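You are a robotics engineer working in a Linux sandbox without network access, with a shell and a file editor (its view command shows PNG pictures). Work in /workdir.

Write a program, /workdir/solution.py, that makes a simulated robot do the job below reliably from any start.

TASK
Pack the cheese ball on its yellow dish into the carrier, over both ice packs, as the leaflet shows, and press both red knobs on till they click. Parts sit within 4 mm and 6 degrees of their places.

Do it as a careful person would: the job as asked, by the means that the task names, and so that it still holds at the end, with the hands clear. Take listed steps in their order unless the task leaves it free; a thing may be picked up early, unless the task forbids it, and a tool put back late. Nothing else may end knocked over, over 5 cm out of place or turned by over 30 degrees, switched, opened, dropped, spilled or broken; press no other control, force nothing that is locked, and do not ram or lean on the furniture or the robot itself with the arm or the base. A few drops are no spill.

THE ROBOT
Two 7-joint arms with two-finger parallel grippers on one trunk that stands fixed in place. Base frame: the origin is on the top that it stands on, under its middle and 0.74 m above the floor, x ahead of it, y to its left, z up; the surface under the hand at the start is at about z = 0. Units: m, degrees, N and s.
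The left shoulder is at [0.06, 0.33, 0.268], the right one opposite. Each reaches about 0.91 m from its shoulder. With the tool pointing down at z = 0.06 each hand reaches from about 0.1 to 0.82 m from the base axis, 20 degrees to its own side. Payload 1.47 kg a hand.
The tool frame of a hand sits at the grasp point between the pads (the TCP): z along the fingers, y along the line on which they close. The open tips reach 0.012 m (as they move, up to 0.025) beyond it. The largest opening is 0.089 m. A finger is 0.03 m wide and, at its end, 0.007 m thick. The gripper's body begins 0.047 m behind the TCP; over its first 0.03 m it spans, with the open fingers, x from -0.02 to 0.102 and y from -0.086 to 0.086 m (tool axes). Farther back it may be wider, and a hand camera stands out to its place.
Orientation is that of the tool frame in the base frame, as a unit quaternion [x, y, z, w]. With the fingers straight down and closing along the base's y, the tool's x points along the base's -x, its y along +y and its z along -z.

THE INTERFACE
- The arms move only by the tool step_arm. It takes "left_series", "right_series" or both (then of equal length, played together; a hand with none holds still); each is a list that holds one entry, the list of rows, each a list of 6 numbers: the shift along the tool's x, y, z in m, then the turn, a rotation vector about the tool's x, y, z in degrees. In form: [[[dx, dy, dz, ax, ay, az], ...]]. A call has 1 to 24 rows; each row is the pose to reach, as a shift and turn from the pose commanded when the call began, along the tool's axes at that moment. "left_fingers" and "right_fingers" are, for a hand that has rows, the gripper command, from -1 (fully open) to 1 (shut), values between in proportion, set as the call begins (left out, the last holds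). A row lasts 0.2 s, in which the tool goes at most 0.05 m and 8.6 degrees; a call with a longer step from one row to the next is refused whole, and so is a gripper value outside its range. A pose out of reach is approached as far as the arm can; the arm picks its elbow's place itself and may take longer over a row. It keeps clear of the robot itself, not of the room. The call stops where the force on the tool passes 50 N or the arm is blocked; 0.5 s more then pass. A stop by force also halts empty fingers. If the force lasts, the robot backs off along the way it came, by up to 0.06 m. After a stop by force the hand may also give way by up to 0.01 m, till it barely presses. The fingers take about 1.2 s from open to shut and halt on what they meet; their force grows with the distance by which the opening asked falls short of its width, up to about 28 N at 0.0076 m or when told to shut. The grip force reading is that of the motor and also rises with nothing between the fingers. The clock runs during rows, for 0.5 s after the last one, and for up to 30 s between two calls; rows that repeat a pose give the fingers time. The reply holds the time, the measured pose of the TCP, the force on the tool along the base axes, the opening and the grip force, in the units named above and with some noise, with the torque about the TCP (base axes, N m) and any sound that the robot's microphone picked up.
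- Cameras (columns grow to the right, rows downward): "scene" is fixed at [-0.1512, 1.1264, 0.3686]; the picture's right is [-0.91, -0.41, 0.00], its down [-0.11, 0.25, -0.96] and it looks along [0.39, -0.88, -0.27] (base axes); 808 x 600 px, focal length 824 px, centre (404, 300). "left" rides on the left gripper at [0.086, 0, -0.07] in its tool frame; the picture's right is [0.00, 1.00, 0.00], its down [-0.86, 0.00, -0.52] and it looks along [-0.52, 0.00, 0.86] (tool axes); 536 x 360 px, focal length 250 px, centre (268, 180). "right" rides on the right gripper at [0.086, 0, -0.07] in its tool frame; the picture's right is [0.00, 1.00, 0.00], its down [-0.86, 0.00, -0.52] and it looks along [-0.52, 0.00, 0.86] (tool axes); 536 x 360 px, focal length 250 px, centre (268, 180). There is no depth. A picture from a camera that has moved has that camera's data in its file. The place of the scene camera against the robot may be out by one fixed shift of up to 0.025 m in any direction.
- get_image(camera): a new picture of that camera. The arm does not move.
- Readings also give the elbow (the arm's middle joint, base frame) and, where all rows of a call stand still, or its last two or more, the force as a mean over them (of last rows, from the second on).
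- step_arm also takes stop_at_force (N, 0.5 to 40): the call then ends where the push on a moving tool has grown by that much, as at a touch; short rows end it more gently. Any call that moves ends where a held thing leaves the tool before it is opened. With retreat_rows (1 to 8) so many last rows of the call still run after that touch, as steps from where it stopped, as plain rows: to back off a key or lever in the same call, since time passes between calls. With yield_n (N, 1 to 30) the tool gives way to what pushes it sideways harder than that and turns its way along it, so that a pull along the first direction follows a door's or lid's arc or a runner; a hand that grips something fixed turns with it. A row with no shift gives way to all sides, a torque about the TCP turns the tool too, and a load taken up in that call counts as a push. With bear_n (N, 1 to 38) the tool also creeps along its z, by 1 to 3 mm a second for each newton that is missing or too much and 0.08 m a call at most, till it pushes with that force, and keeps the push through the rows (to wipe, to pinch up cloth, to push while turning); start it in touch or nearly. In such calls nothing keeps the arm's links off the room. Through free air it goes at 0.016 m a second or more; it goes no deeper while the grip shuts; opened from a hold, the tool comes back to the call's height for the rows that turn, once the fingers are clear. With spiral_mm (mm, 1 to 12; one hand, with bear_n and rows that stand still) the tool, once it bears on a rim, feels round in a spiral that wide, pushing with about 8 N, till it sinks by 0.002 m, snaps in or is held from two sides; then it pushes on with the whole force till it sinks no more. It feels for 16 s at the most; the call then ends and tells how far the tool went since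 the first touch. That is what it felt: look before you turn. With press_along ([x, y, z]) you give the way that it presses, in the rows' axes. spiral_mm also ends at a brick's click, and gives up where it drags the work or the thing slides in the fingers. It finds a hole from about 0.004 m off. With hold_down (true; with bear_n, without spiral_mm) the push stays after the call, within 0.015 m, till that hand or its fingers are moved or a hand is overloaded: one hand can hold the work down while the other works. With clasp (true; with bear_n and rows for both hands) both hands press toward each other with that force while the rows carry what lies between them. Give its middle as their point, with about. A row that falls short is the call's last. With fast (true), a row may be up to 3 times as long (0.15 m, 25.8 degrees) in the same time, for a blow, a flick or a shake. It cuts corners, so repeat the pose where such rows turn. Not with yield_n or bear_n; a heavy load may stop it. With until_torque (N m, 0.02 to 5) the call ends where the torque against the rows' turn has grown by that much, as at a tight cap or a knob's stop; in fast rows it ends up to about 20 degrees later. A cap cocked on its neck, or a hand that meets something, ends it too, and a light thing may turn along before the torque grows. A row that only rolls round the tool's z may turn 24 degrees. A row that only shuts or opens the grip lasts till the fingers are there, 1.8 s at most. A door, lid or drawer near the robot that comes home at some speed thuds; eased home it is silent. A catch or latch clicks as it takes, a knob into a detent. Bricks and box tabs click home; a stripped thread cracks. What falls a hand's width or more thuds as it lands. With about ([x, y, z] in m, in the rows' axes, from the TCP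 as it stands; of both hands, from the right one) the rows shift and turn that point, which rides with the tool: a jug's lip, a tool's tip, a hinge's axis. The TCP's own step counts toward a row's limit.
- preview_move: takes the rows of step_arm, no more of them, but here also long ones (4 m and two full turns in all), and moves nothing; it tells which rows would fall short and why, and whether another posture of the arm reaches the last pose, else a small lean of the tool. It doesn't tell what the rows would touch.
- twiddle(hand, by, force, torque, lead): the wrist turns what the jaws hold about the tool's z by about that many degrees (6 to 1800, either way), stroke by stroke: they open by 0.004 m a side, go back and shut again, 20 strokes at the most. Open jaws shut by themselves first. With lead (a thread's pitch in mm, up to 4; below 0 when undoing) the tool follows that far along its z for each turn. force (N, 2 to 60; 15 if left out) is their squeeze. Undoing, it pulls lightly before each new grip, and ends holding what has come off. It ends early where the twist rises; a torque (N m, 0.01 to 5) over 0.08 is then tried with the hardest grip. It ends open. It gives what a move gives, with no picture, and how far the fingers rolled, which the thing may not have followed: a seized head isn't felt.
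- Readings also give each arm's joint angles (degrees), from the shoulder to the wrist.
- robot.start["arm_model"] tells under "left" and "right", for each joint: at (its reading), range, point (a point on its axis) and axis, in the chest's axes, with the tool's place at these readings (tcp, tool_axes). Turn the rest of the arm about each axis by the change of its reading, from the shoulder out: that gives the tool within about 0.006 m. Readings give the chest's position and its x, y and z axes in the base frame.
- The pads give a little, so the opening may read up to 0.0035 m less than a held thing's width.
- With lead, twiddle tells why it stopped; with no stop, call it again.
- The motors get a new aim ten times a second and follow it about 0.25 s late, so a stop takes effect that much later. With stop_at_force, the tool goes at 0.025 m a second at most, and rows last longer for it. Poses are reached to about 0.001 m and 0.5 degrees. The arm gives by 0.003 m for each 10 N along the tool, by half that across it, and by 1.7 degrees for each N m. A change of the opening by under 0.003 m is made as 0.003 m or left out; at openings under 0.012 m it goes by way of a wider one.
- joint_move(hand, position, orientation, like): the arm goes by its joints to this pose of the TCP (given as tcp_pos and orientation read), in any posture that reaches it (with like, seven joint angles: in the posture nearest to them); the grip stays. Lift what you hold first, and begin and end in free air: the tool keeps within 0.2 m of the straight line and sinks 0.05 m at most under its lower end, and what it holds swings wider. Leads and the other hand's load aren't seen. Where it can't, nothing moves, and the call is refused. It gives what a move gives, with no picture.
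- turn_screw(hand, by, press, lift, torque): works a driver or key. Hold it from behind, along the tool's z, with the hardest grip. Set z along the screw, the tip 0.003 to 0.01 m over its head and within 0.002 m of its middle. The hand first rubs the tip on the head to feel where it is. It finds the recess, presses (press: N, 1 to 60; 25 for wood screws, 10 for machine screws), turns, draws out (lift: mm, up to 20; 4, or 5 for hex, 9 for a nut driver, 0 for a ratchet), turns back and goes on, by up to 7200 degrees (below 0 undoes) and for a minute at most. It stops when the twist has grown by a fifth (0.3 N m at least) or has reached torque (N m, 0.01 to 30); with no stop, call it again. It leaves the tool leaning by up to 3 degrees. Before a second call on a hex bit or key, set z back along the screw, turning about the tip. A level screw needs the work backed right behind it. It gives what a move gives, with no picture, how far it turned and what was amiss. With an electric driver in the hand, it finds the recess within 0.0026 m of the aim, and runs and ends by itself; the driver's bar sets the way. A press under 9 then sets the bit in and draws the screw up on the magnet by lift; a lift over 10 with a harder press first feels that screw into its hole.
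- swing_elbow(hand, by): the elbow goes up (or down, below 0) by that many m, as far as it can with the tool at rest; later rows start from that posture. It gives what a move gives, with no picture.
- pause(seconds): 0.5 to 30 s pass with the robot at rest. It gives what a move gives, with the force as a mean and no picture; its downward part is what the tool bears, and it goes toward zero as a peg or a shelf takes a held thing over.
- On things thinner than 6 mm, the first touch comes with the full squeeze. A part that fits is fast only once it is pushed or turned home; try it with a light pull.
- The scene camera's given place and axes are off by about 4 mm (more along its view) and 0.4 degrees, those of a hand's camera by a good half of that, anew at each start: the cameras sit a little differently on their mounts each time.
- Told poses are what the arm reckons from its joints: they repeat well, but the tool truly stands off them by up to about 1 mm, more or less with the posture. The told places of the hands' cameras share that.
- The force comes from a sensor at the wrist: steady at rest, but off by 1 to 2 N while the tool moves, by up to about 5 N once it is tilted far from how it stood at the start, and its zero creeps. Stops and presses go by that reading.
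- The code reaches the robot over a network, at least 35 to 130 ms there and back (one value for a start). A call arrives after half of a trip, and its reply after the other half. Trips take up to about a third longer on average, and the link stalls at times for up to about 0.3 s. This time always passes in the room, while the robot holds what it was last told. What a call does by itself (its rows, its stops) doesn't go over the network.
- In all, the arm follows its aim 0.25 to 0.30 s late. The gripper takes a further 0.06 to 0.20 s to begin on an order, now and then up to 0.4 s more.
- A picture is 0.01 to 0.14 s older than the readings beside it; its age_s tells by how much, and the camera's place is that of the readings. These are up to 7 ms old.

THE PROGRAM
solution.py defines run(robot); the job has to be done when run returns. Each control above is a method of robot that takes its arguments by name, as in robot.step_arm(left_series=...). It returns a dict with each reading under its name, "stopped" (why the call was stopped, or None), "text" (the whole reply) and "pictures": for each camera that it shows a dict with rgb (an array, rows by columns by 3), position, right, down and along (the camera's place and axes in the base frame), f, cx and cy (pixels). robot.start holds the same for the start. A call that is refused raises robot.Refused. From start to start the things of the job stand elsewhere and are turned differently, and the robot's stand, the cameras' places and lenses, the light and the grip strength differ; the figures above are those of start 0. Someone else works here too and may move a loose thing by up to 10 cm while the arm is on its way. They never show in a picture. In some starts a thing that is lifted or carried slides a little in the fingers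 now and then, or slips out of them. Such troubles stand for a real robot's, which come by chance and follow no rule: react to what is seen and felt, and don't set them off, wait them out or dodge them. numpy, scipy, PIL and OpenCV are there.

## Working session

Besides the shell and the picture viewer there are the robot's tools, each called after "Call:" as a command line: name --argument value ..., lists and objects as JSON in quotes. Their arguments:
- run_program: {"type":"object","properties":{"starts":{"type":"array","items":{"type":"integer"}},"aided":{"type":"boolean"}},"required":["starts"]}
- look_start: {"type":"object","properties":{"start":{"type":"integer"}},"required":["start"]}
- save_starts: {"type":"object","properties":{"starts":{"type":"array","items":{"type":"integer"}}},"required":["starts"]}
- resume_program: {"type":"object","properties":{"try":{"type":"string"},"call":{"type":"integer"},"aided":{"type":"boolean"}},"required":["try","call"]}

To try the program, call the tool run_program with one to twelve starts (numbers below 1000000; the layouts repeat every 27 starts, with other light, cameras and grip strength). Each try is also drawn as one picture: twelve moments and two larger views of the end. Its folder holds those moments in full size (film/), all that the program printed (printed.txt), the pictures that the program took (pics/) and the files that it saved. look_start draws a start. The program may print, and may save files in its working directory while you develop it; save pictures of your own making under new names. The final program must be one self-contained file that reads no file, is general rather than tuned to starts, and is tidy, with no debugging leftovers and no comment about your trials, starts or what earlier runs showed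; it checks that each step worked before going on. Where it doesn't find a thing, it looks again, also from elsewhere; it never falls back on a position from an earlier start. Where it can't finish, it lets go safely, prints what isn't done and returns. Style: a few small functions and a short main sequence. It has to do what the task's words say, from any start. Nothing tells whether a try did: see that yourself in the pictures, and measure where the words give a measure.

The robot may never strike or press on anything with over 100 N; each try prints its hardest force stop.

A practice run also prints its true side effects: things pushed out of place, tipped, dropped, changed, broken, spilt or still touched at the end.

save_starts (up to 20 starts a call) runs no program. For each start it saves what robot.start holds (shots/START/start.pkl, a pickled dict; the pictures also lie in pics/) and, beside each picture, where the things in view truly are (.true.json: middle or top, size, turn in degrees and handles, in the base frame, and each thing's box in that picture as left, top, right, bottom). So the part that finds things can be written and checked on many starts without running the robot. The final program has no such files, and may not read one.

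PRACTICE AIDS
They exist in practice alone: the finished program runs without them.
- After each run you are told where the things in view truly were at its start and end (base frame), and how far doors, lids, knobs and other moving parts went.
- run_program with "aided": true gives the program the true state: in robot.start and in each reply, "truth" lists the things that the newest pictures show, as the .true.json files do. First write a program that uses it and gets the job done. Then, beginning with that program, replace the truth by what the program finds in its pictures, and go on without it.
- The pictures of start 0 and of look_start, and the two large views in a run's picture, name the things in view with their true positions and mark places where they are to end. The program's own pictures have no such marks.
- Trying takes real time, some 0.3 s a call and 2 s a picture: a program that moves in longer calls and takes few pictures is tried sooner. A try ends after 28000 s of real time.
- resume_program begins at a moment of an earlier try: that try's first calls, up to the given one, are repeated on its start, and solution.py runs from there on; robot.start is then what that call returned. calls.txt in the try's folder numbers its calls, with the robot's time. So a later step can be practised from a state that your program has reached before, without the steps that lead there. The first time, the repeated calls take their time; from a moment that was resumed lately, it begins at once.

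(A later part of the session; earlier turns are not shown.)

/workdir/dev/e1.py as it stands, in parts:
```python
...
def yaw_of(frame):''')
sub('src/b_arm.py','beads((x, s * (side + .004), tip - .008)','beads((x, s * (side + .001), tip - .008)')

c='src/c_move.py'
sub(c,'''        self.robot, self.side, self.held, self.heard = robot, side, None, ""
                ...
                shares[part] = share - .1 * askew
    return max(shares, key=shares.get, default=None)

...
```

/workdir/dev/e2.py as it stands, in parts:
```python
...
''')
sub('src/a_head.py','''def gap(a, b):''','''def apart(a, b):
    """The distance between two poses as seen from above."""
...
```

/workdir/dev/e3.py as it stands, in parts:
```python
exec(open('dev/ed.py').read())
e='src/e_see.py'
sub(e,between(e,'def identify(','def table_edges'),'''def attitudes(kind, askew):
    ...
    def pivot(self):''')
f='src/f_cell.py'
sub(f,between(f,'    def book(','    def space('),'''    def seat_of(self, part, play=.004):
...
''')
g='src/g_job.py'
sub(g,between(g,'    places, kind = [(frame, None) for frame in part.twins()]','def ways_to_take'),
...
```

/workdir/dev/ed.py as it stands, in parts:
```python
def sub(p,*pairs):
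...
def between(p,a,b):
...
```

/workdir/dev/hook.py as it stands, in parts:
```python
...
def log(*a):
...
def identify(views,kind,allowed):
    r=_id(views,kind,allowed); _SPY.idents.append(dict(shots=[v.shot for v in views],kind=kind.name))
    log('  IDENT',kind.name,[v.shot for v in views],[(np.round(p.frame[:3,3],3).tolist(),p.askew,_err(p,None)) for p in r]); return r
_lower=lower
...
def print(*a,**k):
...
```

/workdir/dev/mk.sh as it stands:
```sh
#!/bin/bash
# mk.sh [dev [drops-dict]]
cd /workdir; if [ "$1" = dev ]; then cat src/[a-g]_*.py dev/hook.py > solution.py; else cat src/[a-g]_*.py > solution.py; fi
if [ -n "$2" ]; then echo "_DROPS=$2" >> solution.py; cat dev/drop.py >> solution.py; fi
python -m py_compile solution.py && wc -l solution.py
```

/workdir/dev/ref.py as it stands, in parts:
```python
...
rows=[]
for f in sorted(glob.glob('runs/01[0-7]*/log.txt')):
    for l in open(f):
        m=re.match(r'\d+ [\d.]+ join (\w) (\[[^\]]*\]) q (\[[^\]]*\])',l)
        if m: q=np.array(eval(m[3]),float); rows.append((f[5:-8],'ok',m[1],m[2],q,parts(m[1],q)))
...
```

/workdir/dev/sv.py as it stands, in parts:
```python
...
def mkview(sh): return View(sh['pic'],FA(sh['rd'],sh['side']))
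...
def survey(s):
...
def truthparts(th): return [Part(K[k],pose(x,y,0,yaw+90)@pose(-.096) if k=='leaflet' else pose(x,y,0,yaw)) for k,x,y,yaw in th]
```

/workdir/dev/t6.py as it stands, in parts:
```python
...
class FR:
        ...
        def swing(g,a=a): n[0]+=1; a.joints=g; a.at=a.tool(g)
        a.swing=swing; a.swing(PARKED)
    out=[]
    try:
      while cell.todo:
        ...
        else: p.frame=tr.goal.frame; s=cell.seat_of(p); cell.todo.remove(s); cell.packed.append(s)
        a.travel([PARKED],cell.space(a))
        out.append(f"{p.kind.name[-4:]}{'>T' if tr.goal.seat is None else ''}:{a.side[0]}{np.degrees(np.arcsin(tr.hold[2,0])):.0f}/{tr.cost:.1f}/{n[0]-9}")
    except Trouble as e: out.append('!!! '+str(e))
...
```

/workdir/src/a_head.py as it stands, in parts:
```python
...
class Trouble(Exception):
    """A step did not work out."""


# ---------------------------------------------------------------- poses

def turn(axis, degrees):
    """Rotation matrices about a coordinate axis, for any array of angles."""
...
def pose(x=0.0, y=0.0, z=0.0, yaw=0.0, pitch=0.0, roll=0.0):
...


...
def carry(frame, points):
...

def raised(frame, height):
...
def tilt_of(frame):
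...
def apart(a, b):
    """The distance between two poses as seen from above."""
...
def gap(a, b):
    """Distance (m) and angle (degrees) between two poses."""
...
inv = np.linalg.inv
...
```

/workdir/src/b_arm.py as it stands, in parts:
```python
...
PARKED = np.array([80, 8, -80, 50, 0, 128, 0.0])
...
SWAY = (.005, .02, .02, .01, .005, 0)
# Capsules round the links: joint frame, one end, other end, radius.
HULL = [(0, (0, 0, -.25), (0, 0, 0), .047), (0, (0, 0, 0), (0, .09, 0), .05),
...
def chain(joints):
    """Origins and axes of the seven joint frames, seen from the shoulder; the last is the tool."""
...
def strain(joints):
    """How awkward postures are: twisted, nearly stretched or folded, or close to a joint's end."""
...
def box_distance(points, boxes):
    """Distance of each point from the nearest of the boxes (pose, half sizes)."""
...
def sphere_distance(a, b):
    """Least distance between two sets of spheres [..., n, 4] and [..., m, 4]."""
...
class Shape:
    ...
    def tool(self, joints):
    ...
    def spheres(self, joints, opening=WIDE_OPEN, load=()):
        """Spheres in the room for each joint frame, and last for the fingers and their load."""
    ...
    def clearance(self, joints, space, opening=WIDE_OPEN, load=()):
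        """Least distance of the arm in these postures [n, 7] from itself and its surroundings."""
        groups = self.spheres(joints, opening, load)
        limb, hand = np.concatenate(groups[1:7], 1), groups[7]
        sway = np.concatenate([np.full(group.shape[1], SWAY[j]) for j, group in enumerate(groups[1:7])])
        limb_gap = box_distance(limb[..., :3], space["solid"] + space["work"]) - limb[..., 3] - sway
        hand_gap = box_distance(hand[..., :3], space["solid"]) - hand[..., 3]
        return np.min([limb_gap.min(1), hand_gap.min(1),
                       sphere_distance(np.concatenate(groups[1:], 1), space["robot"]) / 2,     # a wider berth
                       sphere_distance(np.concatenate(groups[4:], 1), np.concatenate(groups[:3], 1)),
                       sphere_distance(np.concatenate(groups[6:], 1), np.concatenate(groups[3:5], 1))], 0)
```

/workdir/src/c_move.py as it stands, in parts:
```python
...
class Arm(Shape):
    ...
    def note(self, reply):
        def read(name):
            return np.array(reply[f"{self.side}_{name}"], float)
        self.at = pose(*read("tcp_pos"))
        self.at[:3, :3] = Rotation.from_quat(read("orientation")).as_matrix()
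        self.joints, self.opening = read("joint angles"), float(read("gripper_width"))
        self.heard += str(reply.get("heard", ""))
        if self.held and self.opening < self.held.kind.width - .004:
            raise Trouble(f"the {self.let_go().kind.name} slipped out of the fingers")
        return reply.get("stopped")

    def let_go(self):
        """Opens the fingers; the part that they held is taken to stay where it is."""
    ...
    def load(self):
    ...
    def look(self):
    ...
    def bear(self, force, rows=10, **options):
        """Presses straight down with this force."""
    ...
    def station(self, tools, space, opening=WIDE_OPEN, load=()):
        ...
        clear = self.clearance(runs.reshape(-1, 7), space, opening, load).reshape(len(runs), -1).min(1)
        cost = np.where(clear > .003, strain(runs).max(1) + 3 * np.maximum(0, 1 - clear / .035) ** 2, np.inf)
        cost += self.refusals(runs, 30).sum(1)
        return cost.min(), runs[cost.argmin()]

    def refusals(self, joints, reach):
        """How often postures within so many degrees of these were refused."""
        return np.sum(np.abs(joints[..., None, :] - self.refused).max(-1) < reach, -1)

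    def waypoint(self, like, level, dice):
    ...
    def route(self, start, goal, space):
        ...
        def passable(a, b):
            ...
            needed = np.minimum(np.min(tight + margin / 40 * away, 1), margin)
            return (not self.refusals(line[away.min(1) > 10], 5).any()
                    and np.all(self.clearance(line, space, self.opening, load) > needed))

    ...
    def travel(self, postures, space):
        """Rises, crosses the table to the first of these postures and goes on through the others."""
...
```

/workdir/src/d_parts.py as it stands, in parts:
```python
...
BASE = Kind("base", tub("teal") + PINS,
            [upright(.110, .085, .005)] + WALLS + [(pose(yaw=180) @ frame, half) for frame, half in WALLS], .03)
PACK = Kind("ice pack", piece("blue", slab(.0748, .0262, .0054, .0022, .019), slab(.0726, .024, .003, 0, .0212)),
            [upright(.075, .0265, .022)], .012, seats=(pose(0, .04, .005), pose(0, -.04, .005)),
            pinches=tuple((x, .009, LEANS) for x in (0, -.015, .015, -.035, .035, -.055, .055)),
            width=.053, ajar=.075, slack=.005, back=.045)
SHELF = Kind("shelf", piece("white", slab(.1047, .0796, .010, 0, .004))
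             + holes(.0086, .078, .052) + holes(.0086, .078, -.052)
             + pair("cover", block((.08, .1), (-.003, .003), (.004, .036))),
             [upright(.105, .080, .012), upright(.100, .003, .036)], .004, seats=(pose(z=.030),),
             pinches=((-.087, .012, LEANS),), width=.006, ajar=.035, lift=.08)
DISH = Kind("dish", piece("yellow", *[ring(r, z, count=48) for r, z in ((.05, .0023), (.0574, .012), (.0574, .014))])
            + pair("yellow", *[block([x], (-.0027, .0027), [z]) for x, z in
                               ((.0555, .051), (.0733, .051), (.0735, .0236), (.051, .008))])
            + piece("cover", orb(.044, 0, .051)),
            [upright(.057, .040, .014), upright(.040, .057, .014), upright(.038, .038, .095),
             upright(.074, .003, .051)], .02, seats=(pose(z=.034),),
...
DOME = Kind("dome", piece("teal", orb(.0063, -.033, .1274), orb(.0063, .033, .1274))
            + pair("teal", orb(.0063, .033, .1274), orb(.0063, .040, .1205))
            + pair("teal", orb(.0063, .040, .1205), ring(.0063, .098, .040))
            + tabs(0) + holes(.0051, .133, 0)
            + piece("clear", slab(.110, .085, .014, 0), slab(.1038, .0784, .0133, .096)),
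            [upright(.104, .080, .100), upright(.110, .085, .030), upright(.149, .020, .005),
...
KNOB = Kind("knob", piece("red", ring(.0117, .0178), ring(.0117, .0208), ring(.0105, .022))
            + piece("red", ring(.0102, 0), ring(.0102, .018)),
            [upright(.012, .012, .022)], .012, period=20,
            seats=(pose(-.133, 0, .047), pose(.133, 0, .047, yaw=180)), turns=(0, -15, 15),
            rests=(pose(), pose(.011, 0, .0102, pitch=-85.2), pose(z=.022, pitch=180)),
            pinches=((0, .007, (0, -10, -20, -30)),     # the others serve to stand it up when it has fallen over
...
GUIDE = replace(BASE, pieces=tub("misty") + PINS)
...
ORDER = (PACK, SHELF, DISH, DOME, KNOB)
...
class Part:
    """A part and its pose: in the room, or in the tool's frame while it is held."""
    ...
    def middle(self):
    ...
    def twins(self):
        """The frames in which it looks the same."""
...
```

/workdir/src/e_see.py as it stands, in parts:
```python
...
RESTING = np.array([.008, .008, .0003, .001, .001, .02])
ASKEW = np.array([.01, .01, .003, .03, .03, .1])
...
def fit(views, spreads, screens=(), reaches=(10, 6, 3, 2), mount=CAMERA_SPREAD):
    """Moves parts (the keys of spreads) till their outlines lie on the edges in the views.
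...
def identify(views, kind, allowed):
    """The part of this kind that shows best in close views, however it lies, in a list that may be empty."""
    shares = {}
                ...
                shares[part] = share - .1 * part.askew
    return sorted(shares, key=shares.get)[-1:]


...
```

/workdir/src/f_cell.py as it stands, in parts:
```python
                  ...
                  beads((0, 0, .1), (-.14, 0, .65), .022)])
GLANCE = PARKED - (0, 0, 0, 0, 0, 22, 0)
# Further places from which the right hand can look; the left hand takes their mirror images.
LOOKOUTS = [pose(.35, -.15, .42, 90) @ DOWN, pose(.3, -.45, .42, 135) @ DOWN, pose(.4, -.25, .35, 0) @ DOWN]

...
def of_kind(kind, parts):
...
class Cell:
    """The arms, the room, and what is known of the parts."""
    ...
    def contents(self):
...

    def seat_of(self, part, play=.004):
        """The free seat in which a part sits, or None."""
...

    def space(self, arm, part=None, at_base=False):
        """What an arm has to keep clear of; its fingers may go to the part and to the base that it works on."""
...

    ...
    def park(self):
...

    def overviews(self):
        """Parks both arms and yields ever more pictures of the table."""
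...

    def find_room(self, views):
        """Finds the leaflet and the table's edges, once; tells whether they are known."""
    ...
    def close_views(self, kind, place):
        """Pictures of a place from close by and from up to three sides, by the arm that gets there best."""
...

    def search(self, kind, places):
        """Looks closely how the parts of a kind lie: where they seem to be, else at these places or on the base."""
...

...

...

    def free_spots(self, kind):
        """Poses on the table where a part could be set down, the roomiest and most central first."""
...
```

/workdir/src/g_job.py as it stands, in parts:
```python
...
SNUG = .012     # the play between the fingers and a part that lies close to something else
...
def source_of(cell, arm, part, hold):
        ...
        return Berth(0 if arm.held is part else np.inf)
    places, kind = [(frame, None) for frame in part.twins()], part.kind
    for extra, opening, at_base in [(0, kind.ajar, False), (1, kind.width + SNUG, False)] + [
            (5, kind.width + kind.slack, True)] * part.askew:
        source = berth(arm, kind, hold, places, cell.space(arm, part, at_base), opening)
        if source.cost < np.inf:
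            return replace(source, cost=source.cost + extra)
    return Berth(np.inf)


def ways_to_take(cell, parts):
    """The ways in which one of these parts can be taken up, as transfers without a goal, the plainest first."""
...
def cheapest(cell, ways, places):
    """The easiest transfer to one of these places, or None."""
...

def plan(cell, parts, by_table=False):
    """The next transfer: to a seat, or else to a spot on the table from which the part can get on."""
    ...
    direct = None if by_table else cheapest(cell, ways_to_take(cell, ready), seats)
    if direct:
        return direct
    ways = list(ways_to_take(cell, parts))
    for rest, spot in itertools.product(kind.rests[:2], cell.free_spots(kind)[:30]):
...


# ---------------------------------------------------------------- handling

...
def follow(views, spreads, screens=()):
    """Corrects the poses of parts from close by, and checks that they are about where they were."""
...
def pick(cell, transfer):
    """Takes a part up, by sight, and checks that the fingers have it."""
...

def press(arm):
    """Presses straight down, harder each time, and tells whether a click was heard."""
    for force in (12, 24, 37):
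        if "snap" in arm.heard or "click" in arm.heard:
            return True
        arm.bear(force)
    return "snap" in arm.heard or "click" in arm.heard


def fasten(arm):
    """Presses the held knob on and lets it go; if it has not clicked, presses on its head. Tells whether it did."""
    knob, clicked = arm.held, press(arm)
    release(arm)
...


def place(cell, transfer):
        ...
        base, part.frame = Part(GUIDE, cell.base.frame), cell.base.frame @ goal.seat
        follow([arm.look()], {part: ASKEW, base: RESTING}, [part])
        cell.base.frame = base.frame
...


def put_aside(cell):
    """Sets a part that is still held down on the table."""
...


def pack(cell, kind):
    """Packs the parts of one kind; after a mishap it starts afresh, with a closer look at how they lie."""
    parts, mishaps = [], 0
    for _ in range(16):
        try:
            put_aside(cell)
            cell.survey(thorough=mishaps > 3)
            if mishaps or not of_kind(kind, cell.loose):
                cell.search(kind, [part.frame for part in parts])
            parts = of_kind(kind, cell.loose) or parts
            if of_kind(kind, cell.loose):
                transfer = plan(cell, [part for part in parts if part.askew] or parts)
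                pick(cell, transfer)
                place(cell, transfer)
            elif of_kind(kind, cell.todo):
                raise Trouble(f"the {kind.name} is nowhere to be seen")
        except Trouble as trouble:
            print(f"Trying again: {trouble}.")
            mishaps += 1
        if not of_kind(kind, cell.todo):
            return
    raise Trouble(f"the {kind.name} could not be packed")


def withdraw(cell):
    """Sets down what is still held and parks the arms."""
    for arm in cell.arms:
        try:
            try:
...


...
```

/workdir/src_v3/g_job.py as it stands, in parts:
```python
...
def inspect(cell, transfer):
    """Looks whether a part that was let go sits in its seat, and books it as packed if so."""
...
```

```bash
cd /workdir; cat dev/ed.py; python - <<'E'
import sys; sys.path.insert(0,'dev')
from ed import sub
sub('src/b_arm.py','''                       sphere_distance(np.concatenate(groups[1:], 1), space["robot"]) / 2,     # a wider berth
''','''                       sphere_distance(np.concatenate(groups[1:], 1), space["robot"]) - ALOOF,
''')
sub('src/b_arm.py','''# Capsules round''','''ALOOF = .022        # moves are refused that come nearer than this to the rest of the robot
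# Capsules round''')
sub('src/c_move.py','''        cost = np.where(clear > .003, strain(runs).max(1) + 3 * np.maximum(0, 1 - clear / .035) ** 2, np.inf)
        cost += self.refusals(runs, 30).sum(1)
''','''        cost = strain(runs).max(1) + 3 * np.maximum(0, 1 - clear / .035) ** 2
        cost[(clear < .003) | self.was_refused(runs, 25).any(1)] = np.inf
''')
sub('src/c_move.py','''    def refusals(self, joints, reach):
        """How often postures within so many degrees of these were refused."""
        return np.sum(np.abs(joints[..., None, :] - self.refused).max(-1) < reach, -1)
''','''    def was_refused(self, joints, reach):
        """Whether a posture within so many degrees of each of these has been refused."""
        return np.any(np.abs(joints[..., None, :] - self.refused).max(-1) < reach, -1)
''')
sub('src/c_move.py','self.refusals(line','self.was_refused(line')
E
(python dev/t6.py $(seq 0 13) > /tmp/a.txt &  python dev/t6.py $(seq 14 26) > /tmp/b.txt; wait); cat /tmp/a.txt /tmp/b.txt | cut -c1-170
```

```text
def sub(p,*pairs):
    s=open(p).read()
    for a,b in zip(pairs[::2],pairs[1::2]):
        assert s.count(a)==1,(p,a,s.count(a)); s=s.replace(a,b)
    open(p,'w').write(s)
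def between(p,a,b):
    s=open(p).read(); i=s.index(a); return s[i:s.index(b,i)] if b else s[i:]
0 pack:r-10/0.7/0 pack:l-10/1.0/-1 helf:r-0/0.3/-1 dish:l-10/1.0/0 dome:l10/0.1/-1 knob:l-10/0.7/-1 knob:r-20/1.8/1 22s
1 pack:r-0/0.1/-1 pack:l10/1.6/-1 helf:l-0/0.1/1 dish:l-10/0.6/-1 dome:l10/0.1/-1 knob:r-10/0.7/2 knob:l-10/0.9/-1 12s
2 pack:r-0/0.6/-1 pack:l30/2.9/3 helf:r-0/0.3/-1 dish:r-10/0.7/-1 dome:l10/0.1/-1 knob:r-10/1.6/-1 knob>T:r-30/1.7/-1 knob:l-10/0.8/-1 28s
3 pack:r-0/0.5/-1 pack:l-0/0.8/0 helf:r10/0.5/0 dish:r-10/0.5/-1 dome:r20/0.5/-1 knob:r-10/0.7/-1 knob:r-20/1.1/-1 7s
4 pack:r-0/0.3/0 pack:l-10/0.9/-1 helf:l-0/0.1/-1 dish:l-10/0.6/-1 dome:l-0/0.4/-1 knob:l-10/0.8/0 knob:r-10/3.6/2 16s
5 pack:l-0/0.1/-1 pack:r-0/1.1/-1 helf:r-0/0.1/-1 dish:l-10/0.6/1 dome:l10/0.1/-1 knob:r-10/0.7/-1 knob:l-20/1.4/0 10s
6 pack:l-0/0.2/-1 pack:r-10/0.8/-1 helf:r-0/0.0/1 dish:r-0/0.9/-1 dome:l10/0.1/0 knob:r-10/0.7/-1 !!! the knob cannot be brought to its place 155s
7 pack:r-0/0.2/-1 pack:l-10/2.6/0 helf:r-0/0.0/-1 dish:r-10/0.9/-1 dome:l10/0.1/-1 knob:r-10/0.7/-1 knob:r-10/0.8/-1 9s
8 pack:r-0/0.1/-1 pack:l-0/0.2/-1 helf:r-0/0.0/-1 dish:r-10/0.7/-1 dome:l10/0.1/-1 knob:r-10/0.7/-1 knob:l-10/0.7/1 6s
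9 pack:r-0/0.1/-1 pack:r10/2.4/0 helf:r-0/0.1/0 dish:r-10/0.6/-1 dome:l10/0.0/-1 knob:l-10/0.7/0 knob:l-10/0.8/0 10s
10 pack:r-0/0.1/-1 pack:l-0/0.1/0 helf:r-0/0.0/-1 dish:r-10/0.6/-1 dome:l10/0.3/0 knob:r-10/0.7/-1 knob:r-20/1.0/-1 6s
11 pack:l-0/0.1/-1 pack:r-0/0.1/-1 helf:r-0/0.1/0 dish:r-10/0.5/-1 dome:r10/0.1/-1 knob:r-10/2.4/-1 knob:r-0/3.4/-1 8s
12 pack:l-0/0.7/-1 pack:l30/1.8/1 helf:l-0/0.1/0 dish:l-10/0.9/-1 dome:l10/0.0/0 knob:l-10/0.7/0 knob:l-10/1.1/-1 12s
13 pack:r-0/0.1/-1 pack:r-0/0.2/-1 helf:r-0/0.1/-1 dish:l-20/1.2/0 dome:l10/0.1/-1 knob:r-10/1.5/-1 knob:r-20/2.1/-1 8s
14 pack:r-0/0.2/-1 pack:l10/2.3/0 helf:r-0/0.1/-1 dish:l-10/0.6/-1 dome:l10/0.1/-1 knob:r-10/0.7/-1 knob:r-20/1.3/-1 13s
15 pack:r-0/0.5/-1 pack:r-10/0.6/0 helf:r-0/0.0/-1 dish:l-10/0.9/1 dome:l10/0.1/-1 knob:r-10/0.9/-1 knob:r-20/1.0/0 9s
16 pack:r-0/0.1/-1 pack:l-10/1.0/-1 helf:r-0/0.1/-1 dish:l-10/1.2/1 dome:l10/0.0/-1 knob:l-10/0.7/-1 knob:l-10/0.7/0 10s
17 pack:r10/0.7/0 pack:r-0/0.7/-1 helf:l-0/0.1/1 dish:l-10/0.6/-1 dome:l10/0.5/1 knob:r-10/0.7/-1 knob:l-10/0.7/-1 19s
18 pack:l-0/0.1/-1 pack:r-0/0.7/-1 helf:r-10/0.5/-1 dish:r-10/0.6/-1 dome:l10/0.1/-1 knob:l-10/0.7/-1 knob:r-20/1.5/-1 8s
19 pack:r-0/0.2/-1 pack:r-0/0.5/-1 helf:r-0/0.2/-1 dish:l-10/0.6/-1 dome:l10/0.1/0 knob:r-10/0.7/-1 knob:l-10/1.1/2 8s
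20 pack:r-0/0.2/-1 pack:r-10/2.0/0 helf:r-0/0.0/-1 dish:r-0/1.0/-1 dome:l10/0.1/-1 knob:l-10/0.9/-1 knob:r-20/1.0/2 17s
21 pack:l-0/0.1/-1 pack:r-0/0.7/-1 helf:r10/0.5/0 dish:r-10/0.6/-1 dome:r20/0.5/-1 knob:r-10/0.7/-1 knob:r-20/1.2/-1 8s
22 pack:r-10/0.5/0 pack:l-10/0.9/-1 helf:l-0/0.1/1 !!! the dish cannot be brought to its place 6s
23 pack:r-0/0.1/-1 pack:l-10/0.8/-1 helf:l-0/0.0/-1 dish:l-10/0.6/-1 dome:l-0/0.5/0 knob:l-10/0.8/-1 knob:l-20/1.0/0 6s
24 pack:r-0/1.1/-1 pack:l20/1.5/-1 helf:r-0/0.3/-1 dish:l-10/0.7/-1 dome:l10/0.0/-1 knob:l-10/0.8/-1 knob:r-10/1.2/-1 19s
25 pack:l-0/0.1/-1 pack:r-0/1.5/-1 helf:r-0/0.0/0 dish:r-10/0.7/-1 dome:l10/0.1/-1 knob:r-10/0.7/-1 knob:r-10/0.7/-1 7s
26 pack:r-0/0.1/-1 pack:l-0/0.2/0 helf:r-0/0.0/-1 dish:r-10/0.6/-1 dome:l20/0.5/0 knob:l-10/0.8/0 knob:r-10/1.2/-1 14s
```

```bash
cd /workdir; cat > dev/pk.py <<'E'
exec(open('dev/sv.py').read())
class FR:
    class Refused(Exception): pass
    def __init__(s,k): s.start=pickle.load(open(f'shots/{k}/start.pkl','rb'))
cells=[]
for k in range(27):
    V,th=survey(k); cell=Cell(FR(k)); cell.find_room(V); cells.append(cell)
E=np.array([c.edges for c in cells]); print(E.min(0),E.max(0))
for q in ([80,8,-80,50,0,128,0],[80,-10,-80,50,0,128,0],[60,-20,-45,60,0,128,0],[60,-20,-30,70,0,128,0],[70,-15,-50,55,0,128,0],[50,-25,-35,70,0,128,0]):
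    q=np.array(q,float); a=cells[0].arms[1]
    print(q,'tool',a.tool(q)[:3,3],'elbow',carry(a.root,chain(q)[3][0]),'wrist',carry(a.root,chain(q)[5][0]),'strain',strain(q).round(2),'clear',[round(min(float(box_distance(np.vstack(c.arms[i].spheres(q)[1:])[:,:3],c.room).min()) for c in cells)-.045,3) for i in (0,1)])
E
python dev/pk.py
```

```text
[ 0.692 -0.792  0.388] [ 0.74  -0.488  0.692]
[ 80.   8. -80.  50.   0. 128.   0.] tool [ 0.417 -0.285  0.585] elbow [ 0.12  -0.29   0.557] wrist [ 0.339 -0.252  0.829] strain 0.49 clear [0.123, 0.074]
[ 80. -10. -80.  50.   0. 128.   0.] tool [ 0.4   -0.387  0.602] elbow [ 0.104 -0.38   0.558] wrist [ 0.308 -0.428  0.84 ] strain 0.49 clear [0.071, -0.045]
[ 60. -20. -45.  60.   0. 128.   0.] tool [ 0.345 -0.334  0.613] elbow [ 0.059 -0.405  0.556] wrist [ 0.262 -0.418  0.843] strain 0.18 clear [0.069, -0.052]
[ 60. -20. -30.  70.   0. 128.   0.] tool [ 0.31  -0.24   0.581] elbow [ 0.054 -0.393  0.559] wrist [ 0.27  -0.315  0.825] strain 0.11 clear [0.078, -0.017]
[ 70. -15. -50.  55.   0. 128.   0.] tool [ 0.361 -0.29   0.619] elbow [ 0.083 -0.384  0.56 ] wrist [ 0.28  -0.372  0.85 ] strain 0.23 clear [0.066, -0.025]
[ 50. -25. -35.  70.   0. 128.   0.] tool [ 0.314 -0.334  0.591] elbow [ 0.029 -0.414  0.552] wrist [ 0.248 -0.417  0.826] strain 0.11 clear [0.084, -0.059]
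```

```bash
cd /workdir; sed -i 's/^for q in (.*/for q in ([60,-20,-30,60,0,100,0],[60,-20,-35,60,0,105,0],[70,-20,-35,65,0,100,0],[70,-20,-25,60,0,100,0]):/' dev/pk.py; python dev/pk.py; python - <<'E'
import sys; sys.path.insert(0,'dev')
from ed import sub
sub('src/f_cell.py','''GLANCE = PARKED - (0, 0, 0, 0, 0, 22, 0)
''','''GLANCE = PARKED - (0, 0, 0, 0, 0, 22, 0)
ASIDE = np.array([70, -20, -35, 65, 0, 100, 0.0])       # leaning out of the other arm's way
''','''    def overviews(self):''','''    def make_way(self):
        """Lets the parked arms lean out of each other's way, where the walls leave room for that."""
        for arm in self.arms:
            if arm.clearance(ASIDE[None], self.space(arm))[0] > .02:
                arm.swing(ASIDE)

    def overviews(self):''')
sub('dev/t6.py','''a.swing(PARKED)
''','''a.swing(PARKED)
    cell.make_way()
''','''        a.travel([PARKED],cell.space(a))
''','''        cell.park(); cell.make_way()
''')
E
(python dev/t6.py $(seq 0 13) > /tmp/a.txt &  python dev/t6.py $(seq 14 26) > /tmp/b.txt; wait); cat /tmp/a.txt /tmp/b.txt | grep -E '!!!|>T|/[2-9]\.' | cut -c1-170
```

```text
[ 0.692 -0.792  0.388] [ 0.74  -0.488  0.692]
[ 60. -20. -30.  60.   0. 100.   0.] tool [ 0.396 -0.214  0.712] elbow [ 0.054 -0.393  0.559] wrist [ 0.23  -0.346  0.859] strain 0.11 clear [0.078, -0.027]
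[ 60. -20. -35.  60.   0. 105.   0.] tool [ 0.401 -0.252  0.687] elbow [ 0.056 -0.397  0.558] wrist [ 0.243 -0.369  0.854] strain 0.13 clear [0.074, -0.035]
[ 70. -20. -35.  65.   0. 100.   0.] tool [ 0.401 -0.176  0.671] elbow [ 0.068 -0.396  0.558] wrist [ 0.265 -0.319  0.838] strain 0.15 clear [0.062, -0.021]
[ 70. -20. -25.  60.   0. 100.   0.] tool [ 0.343 -0.129  0.718] elbow [ 0.062 -0.39   0.56 ] wrist [ 0.212 -0.297  0.864] strain 0.12 clear [0.068, -0.009]
2 pack:r-0/0.6/3 pack:l30/2.9/7 helf:r-0/0.3/3 dish:r-10/0.7/3 dome:l10/0.1/3 knob:r-10/1.6/3 knob>T:r-30/1.7/3 knob:l-10/0.8/3 32s
4 pack:r-0/0.2/3 pack:l-10/0.9/2 helf:l-0/0.1/2 dish:l-10/0.6/2 dome:l-0/0.4/2 knob:l-10/0.8/3 knob:r-10/3.6/5 18s
6 pack:l-0/0.2/3 pack:r-10/0.8/4 helf:r-0/0.0/5 dish:r-0/0.9/3 dome:l10/0.1/4 knob:r-10/0.7/3 knob>T:r-30/1.5/3 knob:l-10/2.5/5 16s
7 pack:r-0/0.2/3 pack:l-10/2.6/4 helf:r-0/0.0/3 dish:r-10/0.9/3 dome:l10/0.1/3 knob:r-10/0.7/3 knob:r-10/0.8/3 10s
9 pack:r-0/0.1/2 pack:r10/2.3/3 helf:r-0/0.1/3 dish:r-10/0.6/2 dome:l10/0.0/2 knob:l-10/0.7/2 knob:l-10/0.8/3 10s
11 pack:l-0/0.1/3 pack:r-0/0.1/3 helf:r-0/0.1/4 dish:r-10/0.5/3 dome:r10/0.1/4 knob:r-10/2.4/3 knob:r-0/3.4/3 8s
13 pack:r-0/0.1/3 pack:r-0/0.2/3 helf:r-0/0.1/3 dish:l-10/1.2/5 dome:l10/0.1/3 knob:r-10/1.5/3 knob:r-20/2.1/3 8s
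14 pack:r-0/0.2/4 pack:l10/2.3/4 helf:r-0/0.1/3 dish:l-10/0.6/4 dome:l10/0.1/3 knob:r-10/0.7/3 knob:r-20/1.3/3 18s
20 pack:r-0/0.2/3 pack:r-10/2.0/5 helf:r-0/0.0/3 dish:r-0/1.0/3 dome:l10/0.1/3 knob:l-10/0.8/3 knob:r-20/1.0/5 12s
22 pack:r-0/0.2/3 pack:l-10/0.9/2 helf:l-0/0.1/4 !!! the dish cannot be brought to its place 4s
```

```bash
cd /workdir; cat > dev/pk2.py <<'E'
exec(open('dev/sv.py').read())
import re,glob
class FR:
    class Refused(Exception): pass
    def __init__(s,k): s.start=pickle.load(open(f'shots/{k}/start.pkl','rb'))
cell=Cell(FR(0)); L,R=cell.arms; Q={}
for f in sorted(glob.glob('runs/01[0-7]*/log.txt')):
    for l in open(f):
        m=re.match(r'\d+ [\d.]+ join (\w) (\[[^\]]*\]) q (\[[^\]]*\])',l)
        if m: q=np.array(eval(m[3]),float)
        elif 'REFUSED' in l and 'like' in l: q=np.array(eval(l[l.index('{'):])['like'])
        else: continue
        Q[tuple(np.round(q/10))]=q
Q=np.array(list(Q.values())); G=np.concatenate(L.spheres(Q,.035)[1:],1)
d0=sphere_distance(G,np.vstack(R.spheres(PARKED)[1:])); keep=np.argsort(d0)[:160]; G=G[keep]; print(len(Q),np.sort(d0)[[0,10,50,100,159]])
def score(q):
    S=np.vstack(R.spheres(q)[1:]); d=sphere_distance(G,S)
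    wall=(S[:,1]-S[:,3]).min()+.488; 
    pen=50*max(0,.028-wall)+20*max(0,(S[:,2]+S[:,3]).max()-.92)+20*max(0,(S[:,0]+S[:,3]).max()-.55)+20*max(0,-.12-(S[:,0]-S[:,3]).min())+20*max(0,(S[:,1]+S[:,3]).max()+.1)+max(0,strain(q)-.6)
    return np.mean(np.maximum(0,1-d/.1)**2)+pen+.02*np.abs(q-PARKED).max()/60,d,wall
rg=np.random.default_rng(0); print(score(PARKED)[0])
for t in range(3):
    q=np.array([[60,-20,-30,70,0,110,0],[20,-25,0,70,0,110,0],[80,-10,-10,70,0,110,0]][t],float); s=score(q)[0]
    for i in range(500):
        c=np.round(q+rg.normal(0,rg.choice([2,5,12]),7)*[1,.5,1,1,0,1,0]); sc=score(c)[0]
        if sc<s: q,s=c,sc
    _,d,w=score(q); print(q,round(s,3),np.sort(d)[[0,5,10,50,100]],round(w,3),R.tool(q)[:3,3],carry(R.root,chain(q)[3][0]))
E
python dev/pk2.py
```

```text
3610 [0.011 0.023 0.039 0.05  0.061]
0.328027593115554
[ 87.  -1. -85.  47.   0. 122.   0.] 0.121 [0.023 0.038 0.042 0.064 0.076] 0.029 [ 0.431 -0.323  0.624] [ 0.112 -0.333  0.561]
[ 68. -23.  19.  60.   0. 162.   0.] 0.083 [0.034 0.044 0.052 0.08  0.103] 0.038 [ 0.021 -0.25   0.616] [ 0.018 -0.387  0.557]
[ 73.  -6. -49.  56.   0.  99.   0.] 0.118 [0.026 0.042 0.047 0.061 0.081] 0.031 [ 0.475 -0.178  0.655] [ 0.099 -0.338  0.563]
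```

```bash
cd /workdir; python - <<'E'
import sys; sys.path.insert(0,'dev')
from ed import sub,between
sub('src/f_cell.py','ASIDE = np.array([70, -20, -35, 65, 0, 100, 0.0])       # leaning out of the other arm\'s way','ASIDE = np.array([68, -23, 15, 60, 0, 150, 0.0])        # folded back, out of the other arm\'s way')
sub('src/f_cell.py',between('src/f_cell.py','    def make_way','    def overviews'),'''    def make_way(self):
        """Folds the parked arms back where the walls leave room for that; tells whether one has moved."""
        idle = [arm for arm in self.arms if gap(arm.at, arm.tool(PARKED))[0] < .01
                and arm.clearance(ASIDE[None], self.space(arm))[0] > .01]
        for arm in idle:
            arm.travel([ASIDE], self.space(arm))
        return bool(idle)

''')
sub('src/g_job.py','''    if direct:
        return direct
''','''    if not (direct and direct.cost < 2) and cell.make_way():
        return plan(cell, parts, by_table)
    if direct:
        return direct
''')
sub('dev/t6.py','''    cell.make_way()
    out''','''    out''','cell.park(); cell.make_way()','cell.park()')
E
sed -i 's/^for q in (.*/for q in ([68,-23,15,60,0,150,0],):/' dev/pk.py; python dev/pk.py
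(python dev/t6.py $(seq 0 13) > /tmp/a.txt &  python dev/t6.py $(seq 14 26) > /tmp/b.txt; wait); cat /tmp/a.txt /tmp/b.txt | grep -E '!!!|>T|/[2-9]\.|^22' | cut -c1-170
```

```text
[ 0.692 -0.792  0.388] [ 0.74  -0.488  0.692]
[ 68. -23.  15.  60.   0. 150.   0.] tool [ 0.043 -0.198  0.621] elbow [ 0.022 -0.388  0.558] wrist [ 0.011 -0.236  0.874] strain 0.13 clear [0.112, 0.035]
2 pack:r-0/0.6/1 pack:l30/2.9/6 helf:r-0/0.3/1 dish:r-10/0.7/1 dome:l10/0.1/1 knob:r-10/1.6/1 knob>T:r-30/1.7/1 knob:l-10/0.8/1 43s
4 pack:r-0/0.3/2 pack:l-10/0.9/1 helf:l-0/0.1/1 dish:l-10/0.6/1 dome:l-0/0.4/1 knob:l-10/0.8/2 knob:r-10/3.6/4 11s
6 pack:l-0/0.2/1 pack:r-10/0.8/1 helf:r-0/0.0/3 dish:r-0/0.9/1 dome:l10/0.1/2 knob:r-10/0.7/1 knob>T:r-30/1.5/1 knob:l-10/2.5/2 20s
7 pack:r-0/0.2/1 pack:l-10/2.6/2 helf:r-0/0.0/1 dish:r-10/0.9/1 dome:l10/0.1/1 knob:r-10/0.7/1 knob:r-10/0.8/1 15s
9 pack:r-0/0.1/1 pack:r10/2.3/2 helf:r-0/0.1/2 dish:r-10/0.6/1 dome:l10/0.0/1 knob:l-10/0.7/2 knob:l-10/0.8/2 13s
11 pack:l-0/0.1/1 pack:r-0/0.1/1 helf:r-0/0.1/2 dish:r-10/0.5/1 dome:r10/0.1/1 knob:r-10/2.4/1 knob:r-0/3.4/1 12s
13 pack:r-0/0.1/1 pack:r-0/0.2/1 helf:r-0/0.1/1 dish:l-20/1.2/2 dome:l10/0.1/1 knob:r-10/1.5/1 knob:r-20/2.1/1 10s
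14 pack:r-0/0.2/1 pack:l10/2.3/3 helf:r-0/0.1/1 dish:l-10/0.6/1 dome:l10/0.1/1 knob:r-10/0.7/1 knob:r-20/1.3/1 19s
20 pack:r-0/0.2/1 pack:r-10/2.0/3 helf:r-0/0.0/1 dish:r-0/1.0/1 dome:l10/0.1/1 knob:l-10/0.9/1 knob:r-20/1.0/4 13s
22 pack:r-10/0.5/2 pack:l-10/0.9/1 helf:l-0/0.1/3 dish:l-0/2.5/2 dome:l10/0.1/2 knob:l-10/1.6/1 knob:l-20/1.7/3 14s
```

```bash
cd /workdir; cat > dev/post.py <<'E'
# post-release checks replayed offline with several spreads
exec(open('dev/sv.py').read())
import glob
K={k.name:k for k in ORDER}
res={}
for f in sorted(glob.glob('runs/01[347]*/shots.pkl')):
    S,F=pickle.load(open(f,'rb'))
    for ft in F:
        P=ft['parts']
        if len(P)==2 and not P[0][3] and P[1][0]=='base' and len(ft['shots'])==1:
            sh=dict(S[ft['shots'][0]]); sh['pic']=dict(sh['pic'],rgb=cv2.imdecode(sh['pic']['rgb'],1))
            kind=K[P[0][0]]; seat=inv(P[1][1])@P[0][1]; row=[]
            for spread in (ASKEW,np.array([.008,.008,.0005,.03,.03,.1]),RESTING):
                v=mkview(sh); part,base=Part(kind,P[0][1]),Part(GUIDE,P[1][1])
                s=fit([v],{part:spread,base:RESTING},[part],(22,14,8,5,3,2))
                d=inv(base.frame@seat)@part.frame
                row+=[1000*np.linalg.norm(d[:3,3]),gap(d,pose())[1],s[part]]
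            res.setdefault(kind.name,[]).append(row)
for k,r in res.items():
    r=np.array(r); print(k,len(r)); print(' max',np.sort(r,0)[-1]); print(' 2nd',np.sort(r,0)[-2]); print(' med',np.median(r,0)); print(' min',r.min(0))
E
python dev/post.py
```

```text
ice pack 54
 max [4.09  1.723 1.    3.672 1.999 1.    4.728 0.564 1.   ]
 2nd [2.516 0.637 0.993 2.053 0.671 1.    1.996 0.473 0.994]
 med [1.202 0.351 0.941 0.749 0.362 0.942 0.736 0.186 0.935]
 min [0.463 0.109 0.605 0.157 0.078 0.622 0.157 0.011 0.547]
shelf 26
 max [9.209 2.413 0.98  6.914 2.928 0.98  4.298 0.667 0.98 ]
 2nd [6.233 1.626 0.969 4.063 2.914 0.969 3.891 0.376 0.969]
 med [2.127 0.434 0.859 2.085 0.42  0.847 2.047 0.143 0.842]
 min [0.843 0.073 0.478 0.798 0.054 0.46  0.778 0.011 0.352]
dish 23
 max [3.203 0.89  1.    1.706 1.166 0.948 2.099 0.413 0.95 ]
 2nd [2.196 0.871 0.982 1.365 1.066 0.945 1.815 0.31  0.947]
 med [1.956 0.418 0.927 0.967 0.603 0.909 1.149 0.111 0.914]
 min [1.696 0.186 0.841 0.289 0.386 0.778 0.133 0.003 0.773]
dome 23
 max [4.147 2.535 0.861 4.08  2.557 0.862 6.152 0.582 0.867]
 2nd [3.95  2.266 0.82  3.352 2.545 0.833 5.706 0.522 0.828]
 med [2.038 0.548 0.635 1.446 0.514 0.645 1.777 0.174 0.639]
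 min [0.491 0.205 0.393 0.421 0.117 0.444 0.269 0.011 0.356]
knob 17
 max [2.544 0.808 0.977 0.917 0.743 0.978 0.912 0.74  0.977]
 2nd [2.258 0.681 0.977 0.904 0.573 0.977 0.895 0.617 0.976]
 med [1.335 0.314 0.953 0.288 0.341 0.951 0.295 0.29  0.951]
 min [0.259 0.089 0.867 0.148 0.05  0.867 0.133 0.046 0.867]
```

```bash
cd /workdir; python - <<'E'
import sys; sys.path.insert(0,'dev')
from ed import sub,between
sub('src/a_head.py','''    """A step did not work out."""
''','''    """A step did not work out."""


class Slip(Trouble):
    """A part has fallen out of the fingers."""
''')
sub('src/c_move.py','raise Trouble(f"the {self.let_go().kind.name} slipped','raise Slip(f"the {self.let_go().kind.name} slipped')
sub('src/e_see.py','''ASKEW = ''','''SET_DOWN = np.array([.008, .008, .0005, .03, .03, .1])
ASKEW = ''')
sub('src/f_cell.py',between('src/f_cell.py','    def seat_of','    def space'),'''    def seat_of(self, part):
        """The free seat in which a part sits, or None."""
        for seat, frame in itertools.product(of_kind(part.kind, self.todo), part.twins()):
            home = self.base.frame @ seat.frame
            shift, angle = gap(raised(frame, np.clip(home[2, 3] - frame[2, 3], 0, .01)), home)
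            if shift < .005 and angle < (30 if part.kind is KNOB else 3.5):
                return seat
        return None

    def book(self, part):
        """Counts a part as packed if it sits in a free seat, and tells whether it does."""
        seat = self.seat_of(part)
        if seat:
            self.todo.remove(seat)
            self.packed.append(seat)
            self.loose = [other for other in self.loose if other is not part]
        return bool(seat)

''')
sub('src/f_cell.py',between('src/f_cell.py','    def search','    def free_spots'),'''    def inspect(self, kind, place, allowed):
        """Takes a close look at a place and returns the part of this kind that lies there, if one does."""
        views = self.close_views(kind, place)
        part = identify(views, kind, lambda frame: allowed(frame) and apart(frame, place) < .16)
        if part and apart(part.frame, self.base.frame) < .15:
            base = Part(GUIDE, self.base.frame)
            if fit(views, {base: RESTING}, [part])[base] > .42:
                self.base.frame = base.frame
            part.askew |= bool(self.seat_of(part))
        return part

    def search(self, kind, places):
        """Looks closely how the parts of a kind lie: where they seem to be, else at these places or on the base."""
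        seen, found, visited, count = of_kind(kind, self.loose), [], [], len(of_kind(kind, self.todo))

        def new(frame):
            return all(apart(frame, part.middle()) > .02 for part in found + of_kind(kind, self.contents()))

        for place in [part.frame for part in seen] + places + [self.base.frame]:
            if len(found) < count and new(place) and all(apart(place, other) > .02 for other in visited):
                visited.append(place)
                found += filter(None, [self.inspect(kind, place, new)])
        found += [part for part in seen if new(part.middle())]
        self.loose = [part for part in self.loose if part not in seen] + found[:count]

''')
sub('src/e_see.py','however it lies, in a list that may be empty."""','however it lies, or None."""','return sorted(shares, key=shares.get)[-1:]','return max(shares, key=shares.get, default=None)')
sub('dev/hook.py',"for p in r]); return r","for p in filter(None,[r])]); return r")
sub('src/g_job.py',between('src/g_job.py','def press','def fasten'),'''def press(arm):
    """Presses straight down, harder each time till a click is heard, eases off, and tells whether one was."""
    def clicked():
        return "snap" in arm.heard or "click" in arm.heard
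    for force in (12, 24, 37):
        if not clicked():
            arm.bear(force)
    arm.bear(2)
    return clicked()


''')
sub('src/g_job.py',between('src/g_job.py','        follow([arm.look()], {part: ASKEW, base','def put_aside'),'''        follow([arm.look()], {part: SET_DOWN, base: RESTING}, [part])
        cell.base.frame = base.frame
    if not cell.book(part):
        raise Trouble(f"the {kind.name} seems to sit off its place")


''')
sub('src/g_job.py',between('src/g_job.py','def pack','def withdraw'),'''def pack(cell, kind):
    """Packs the parts of one kind; after a mishap it starts afresh, with a closer look at how they lie."""
    parts, mishaps = [], []
    for _ in range(16):
        try:
            put_aside(cell)
            cell.survey(thorough=len(mishaps) > 3)
            if mishaps or not of_kind(kind, cell.loose):
                cell.search(kind, [part.frame for part in parts])
            if mishaps and not isinstance(mishaps[-1], Slip) and kind is not KNOB:
                for part in of_kind(kind, cell.loose):
                    cell.book(part)
            parts = of_kind(kind, cell.loose) or parts
            if of_kind(kind, cell.loose):
                transfer = plan(cell, [part for part in parts if part.askew] or parts)
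                pick(cell, transfer)
                place(cell, transfer)
            elif of_kind(kind, cell.todo):
                raise Trouble(f"the {kind.name} is nowhere to be seen")
        except Trouble as trouble:
            print(f"Trying again: {trouble}.")
            mishaps.append(trouble)
        if not of_kind(kind, cell.todo):
            return
    raise Trouble(f"the {kind.name} could not be packed")


''')
E
grep -n "identify" dev/idn.py | head -3
cat > dev/t7.py <<'E'
# can parts be taken out of their seats again?
exec(open('dev/sv.py').read())
import time
class FR:
    class Refused(Exception): pass
    def __init__(s,k): s.start=pickle.load(open(f'shots/{k}/start.pkl','rb'))
for k in map(int,sys.argv[1:]):
    V,th=survey(k); T=truthparts(th); cell=Cell(FR(k)); cell.find_room(copy.deepcopy(V))
    cell.base=[p for p in T if p.kind is BASE][0]; cell.loose=[p for p in T if p.kind in ORDER]
    for a in cell.arms:
        def swing(g,a=a): a.joints=g; a.at=a.tool(g)
        a.swing=swing; a.swing(PARKED)
    out=[]
    while cell.todo:
        s=cell.todo[0]; p=of_kind(s.kind,cell.loose)[0]; p.frame=cell.base.frame@s.frame; p.askew=True
        n=sum(w.source.cost<np.inf for _,w in ways_to_take(cell,[p])); sp=len(cell.free_spots(p.kind))
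        try: t=plan(cell,[p]); r=f'{t.cost:.1f}'
        except Trouble: r='!!!'
        out.append(f'{p.kind.name[-4:]} ways {n} spots {sp} {r}'); cell.book(p); cell.park()
    print(k,' | '.join(out),flush=True)
E
python dev/t7.py 20 21
```

```text
28:            r=identify(V,kind,lambda f:apart(f,place)<.16 and all(apart(f,pose(*o['centre']))>.02 for o in others))
Still running in the background as job /tmp/bash_jobs.1000/5c5df93ff3c7 (pid 8141).
```

```bash
cat /tmp/bash_jobs.1000/5c5df93ff3c7/stdout; kill -- -$(cat /tmp/bash_jobs.1000/5c5df93ff3c7/pid); cd /workdir; cat > dev/t8.py <<'E'
exec(open('dev/t7.py').read().split('    out=[]')[0].replace("map(int,sys.argv[1:])","[20]"))
for kind,n in ((PACK,0),(SHELF,2),(DISH,3),(DOME,4)):
    c=copy.copy(cell); c.packed=cell.todo[:n]; c.todo=cell.todo[n:]; s=c.todo[0]
    p=Part(kind,c.base.frame@s.frame,askew=True); c.loose=[q for q in cell.loose if ORDER.index(q.kind)>ORDER.index(kind)]+[p]
    t=time.time(); W=list(ways_to_take(c,[p])); ok=[w for _,w in W if w.source.cost<np.inf]
    print(kind.name,len(W),len(ok),[round(w.source.cost,1) for w in ok[:5]],f'{time.time()-t:.1f}s'); t=time.time()
    sp=c.free_spots(kind); print('  spots',len(sp),[np.round(x[:2,3],2).tolist() for x in sp[:4]],f'{time.time()-t:.1f}s')
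    if sp:
        t=time.time(); tr=cheapest(c,W,[(f,None) for f in Part(kind,sp[0]).twins()]); print('  first',tr and tr.cost,f'{time.time()-t:.1f}s')
E
timeout 300 python dev/t8.py
```

```text
28:            r=identify(V,kind,lambda f:apart(f,place)<.16 and all(apart(f,pose(*o['centre']))>.02 for o in others))
ice pack 112 106 [np.float64(5.0), np.float64(5.1), np.float64(5.0), np.float64(5.0), np.float64(5.0)] 15.5s
  spots 42 [[0.24, 0.14], [0.32, -0.26], [0.24, 0.18], [0.24, 0.1]] 0.5s
  first 5.129610067027271 3.2s
shelf 16 16 [np.float64(2.0), np.float64(2.0), np.float64(2.1), np.float64(1.5), np.float64(2.1)] 0.8s
  spots 54 [[0.36, -0.34], [0.4, -0.38], [0.32, -0.3], [0.36, -0.3]] 0.7s
  first 2.0494647114715523 0.4s
dish 8 8 [np.float64(1.8), np.float64(1.8), np.float64(1.8), np.float64(1.8), np.float64(1.7)] 0.4s
  spots 131 [[0.32, -0.3], [0.32, -0.3], [0.32, -0.3], [0.36, -0.34]] 0.8s
  first 1.8732648432113532 0.2s
dome 16 16 [np.float64(0.1), np.float64(0.1), np.float64(0.7), np.float64(0.1), np.float64(0.2)] 0.9s
  spots 103 [[0.4, 0.34], [0.44, 0.34], [0.48, 0.34], [0.4, 0.38]] 1.2s
  first 0.13901074960974694 0.1s
```

```bash
cd /workdir; python - <<'E'
import sys; sys.path.insert(0,'dev')
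from ed import sub,between
sub('src/g_job.py',between('src/g_job.py','def plan','# ---------------------------------------------------------------- handling'),'''def detour(cell, parts, seats):
    """A transfer to a free spot on the table from which the part can get on, or None."""
    kind, ways, later = parts[0].kind, list(ways_to_take(cell, parts)), copy.copy(cell)
    for rest, spot in itertools.product(kind.rests[:2], cell.free_spots(kind)[:20]):
        level = Part(kind, spot).twins()
        transfer = cheapest(cell, ways, [(frame @ rest, None) for frame in level])
        if transfer:
            later.loose = [part for part in cell.loose if part is not transfer.part]
            onward = seats if rest is kind.rests[0] else [(frame, None) for frame in level]
            if cheapest(later, ways_to_take(later, [Part(kind, transfer.goal.frame)]), onward):
                return transfer
    return None


def plan(cell, parts, by_table=False):
    """The next transfer of one of these parts: to a seat, or else by way of the table."""
    kind = parts[0].kind
    seats = [(cell.base.frame @ seat.frame @ pose(yaw=yaw), seat.frame @ pose(yaw=yaw))
             for seat in of_kind(kind, cell.todo) for yaw in kind.turns]
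    ready = [part for part in parts if part.held or (tilt_of(part.frame) < 45 and not part.askew)]
    transfer = None if by_table else cheapest(cell, ways_to_take(cell, ready), seats)
    if not (transfer and transfer.cost < 2) and cell.make_way():
        return plan(cell, parts, by_table)
    transfer = transfer or detour(cell, parts, seats)
    if not transfer:
        raise Trouble(f"the {kind.name} cannot be brought to its place")
    return transfer


''')
sub('src/g_job.py',between('src/g_job.py','    places, kind = [(frame, None) for frame in part.twins()]','        source = berth'),'''    places, kind = [(frame, None) for frame in part.twins()], part.kind
    options = [(0, kind.ajar, False), (1, kind.width + SNUG, False)]
    if part.askew:      # the fingers may have to reach into the carrier
        options.append((5, kind.width + kind.slack, True))
    for extra, opening, at_base in options:
''')
sub('dev/idn.py',"r=identify(V,kind,lambda f:apart(f,place)<.16 and all(apart(f,pose(*o['centre']))>.02 for o in others))","r=list(filter(None,[identify(V,kind,lambda f:apart(f,place)<.16 and all(apart(f,pose(*o['centre']))>.02 for o in others))]))")
E
timeout 400 python dev/t7.py 20; bash dev/mk.sh dev
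```

```text
20 pack ways 106 spots 38 5.1 | pack ways 106 spots 42 5.2 | helf ways 16 spots 54 2.0 | dish ways 8 spots 131 1.9 | dome ways 16 spots 103 0.1 | knob ways 10 spots 151 2.0 | knob ways 10 spots 151 2.0
1511 solution.py
```

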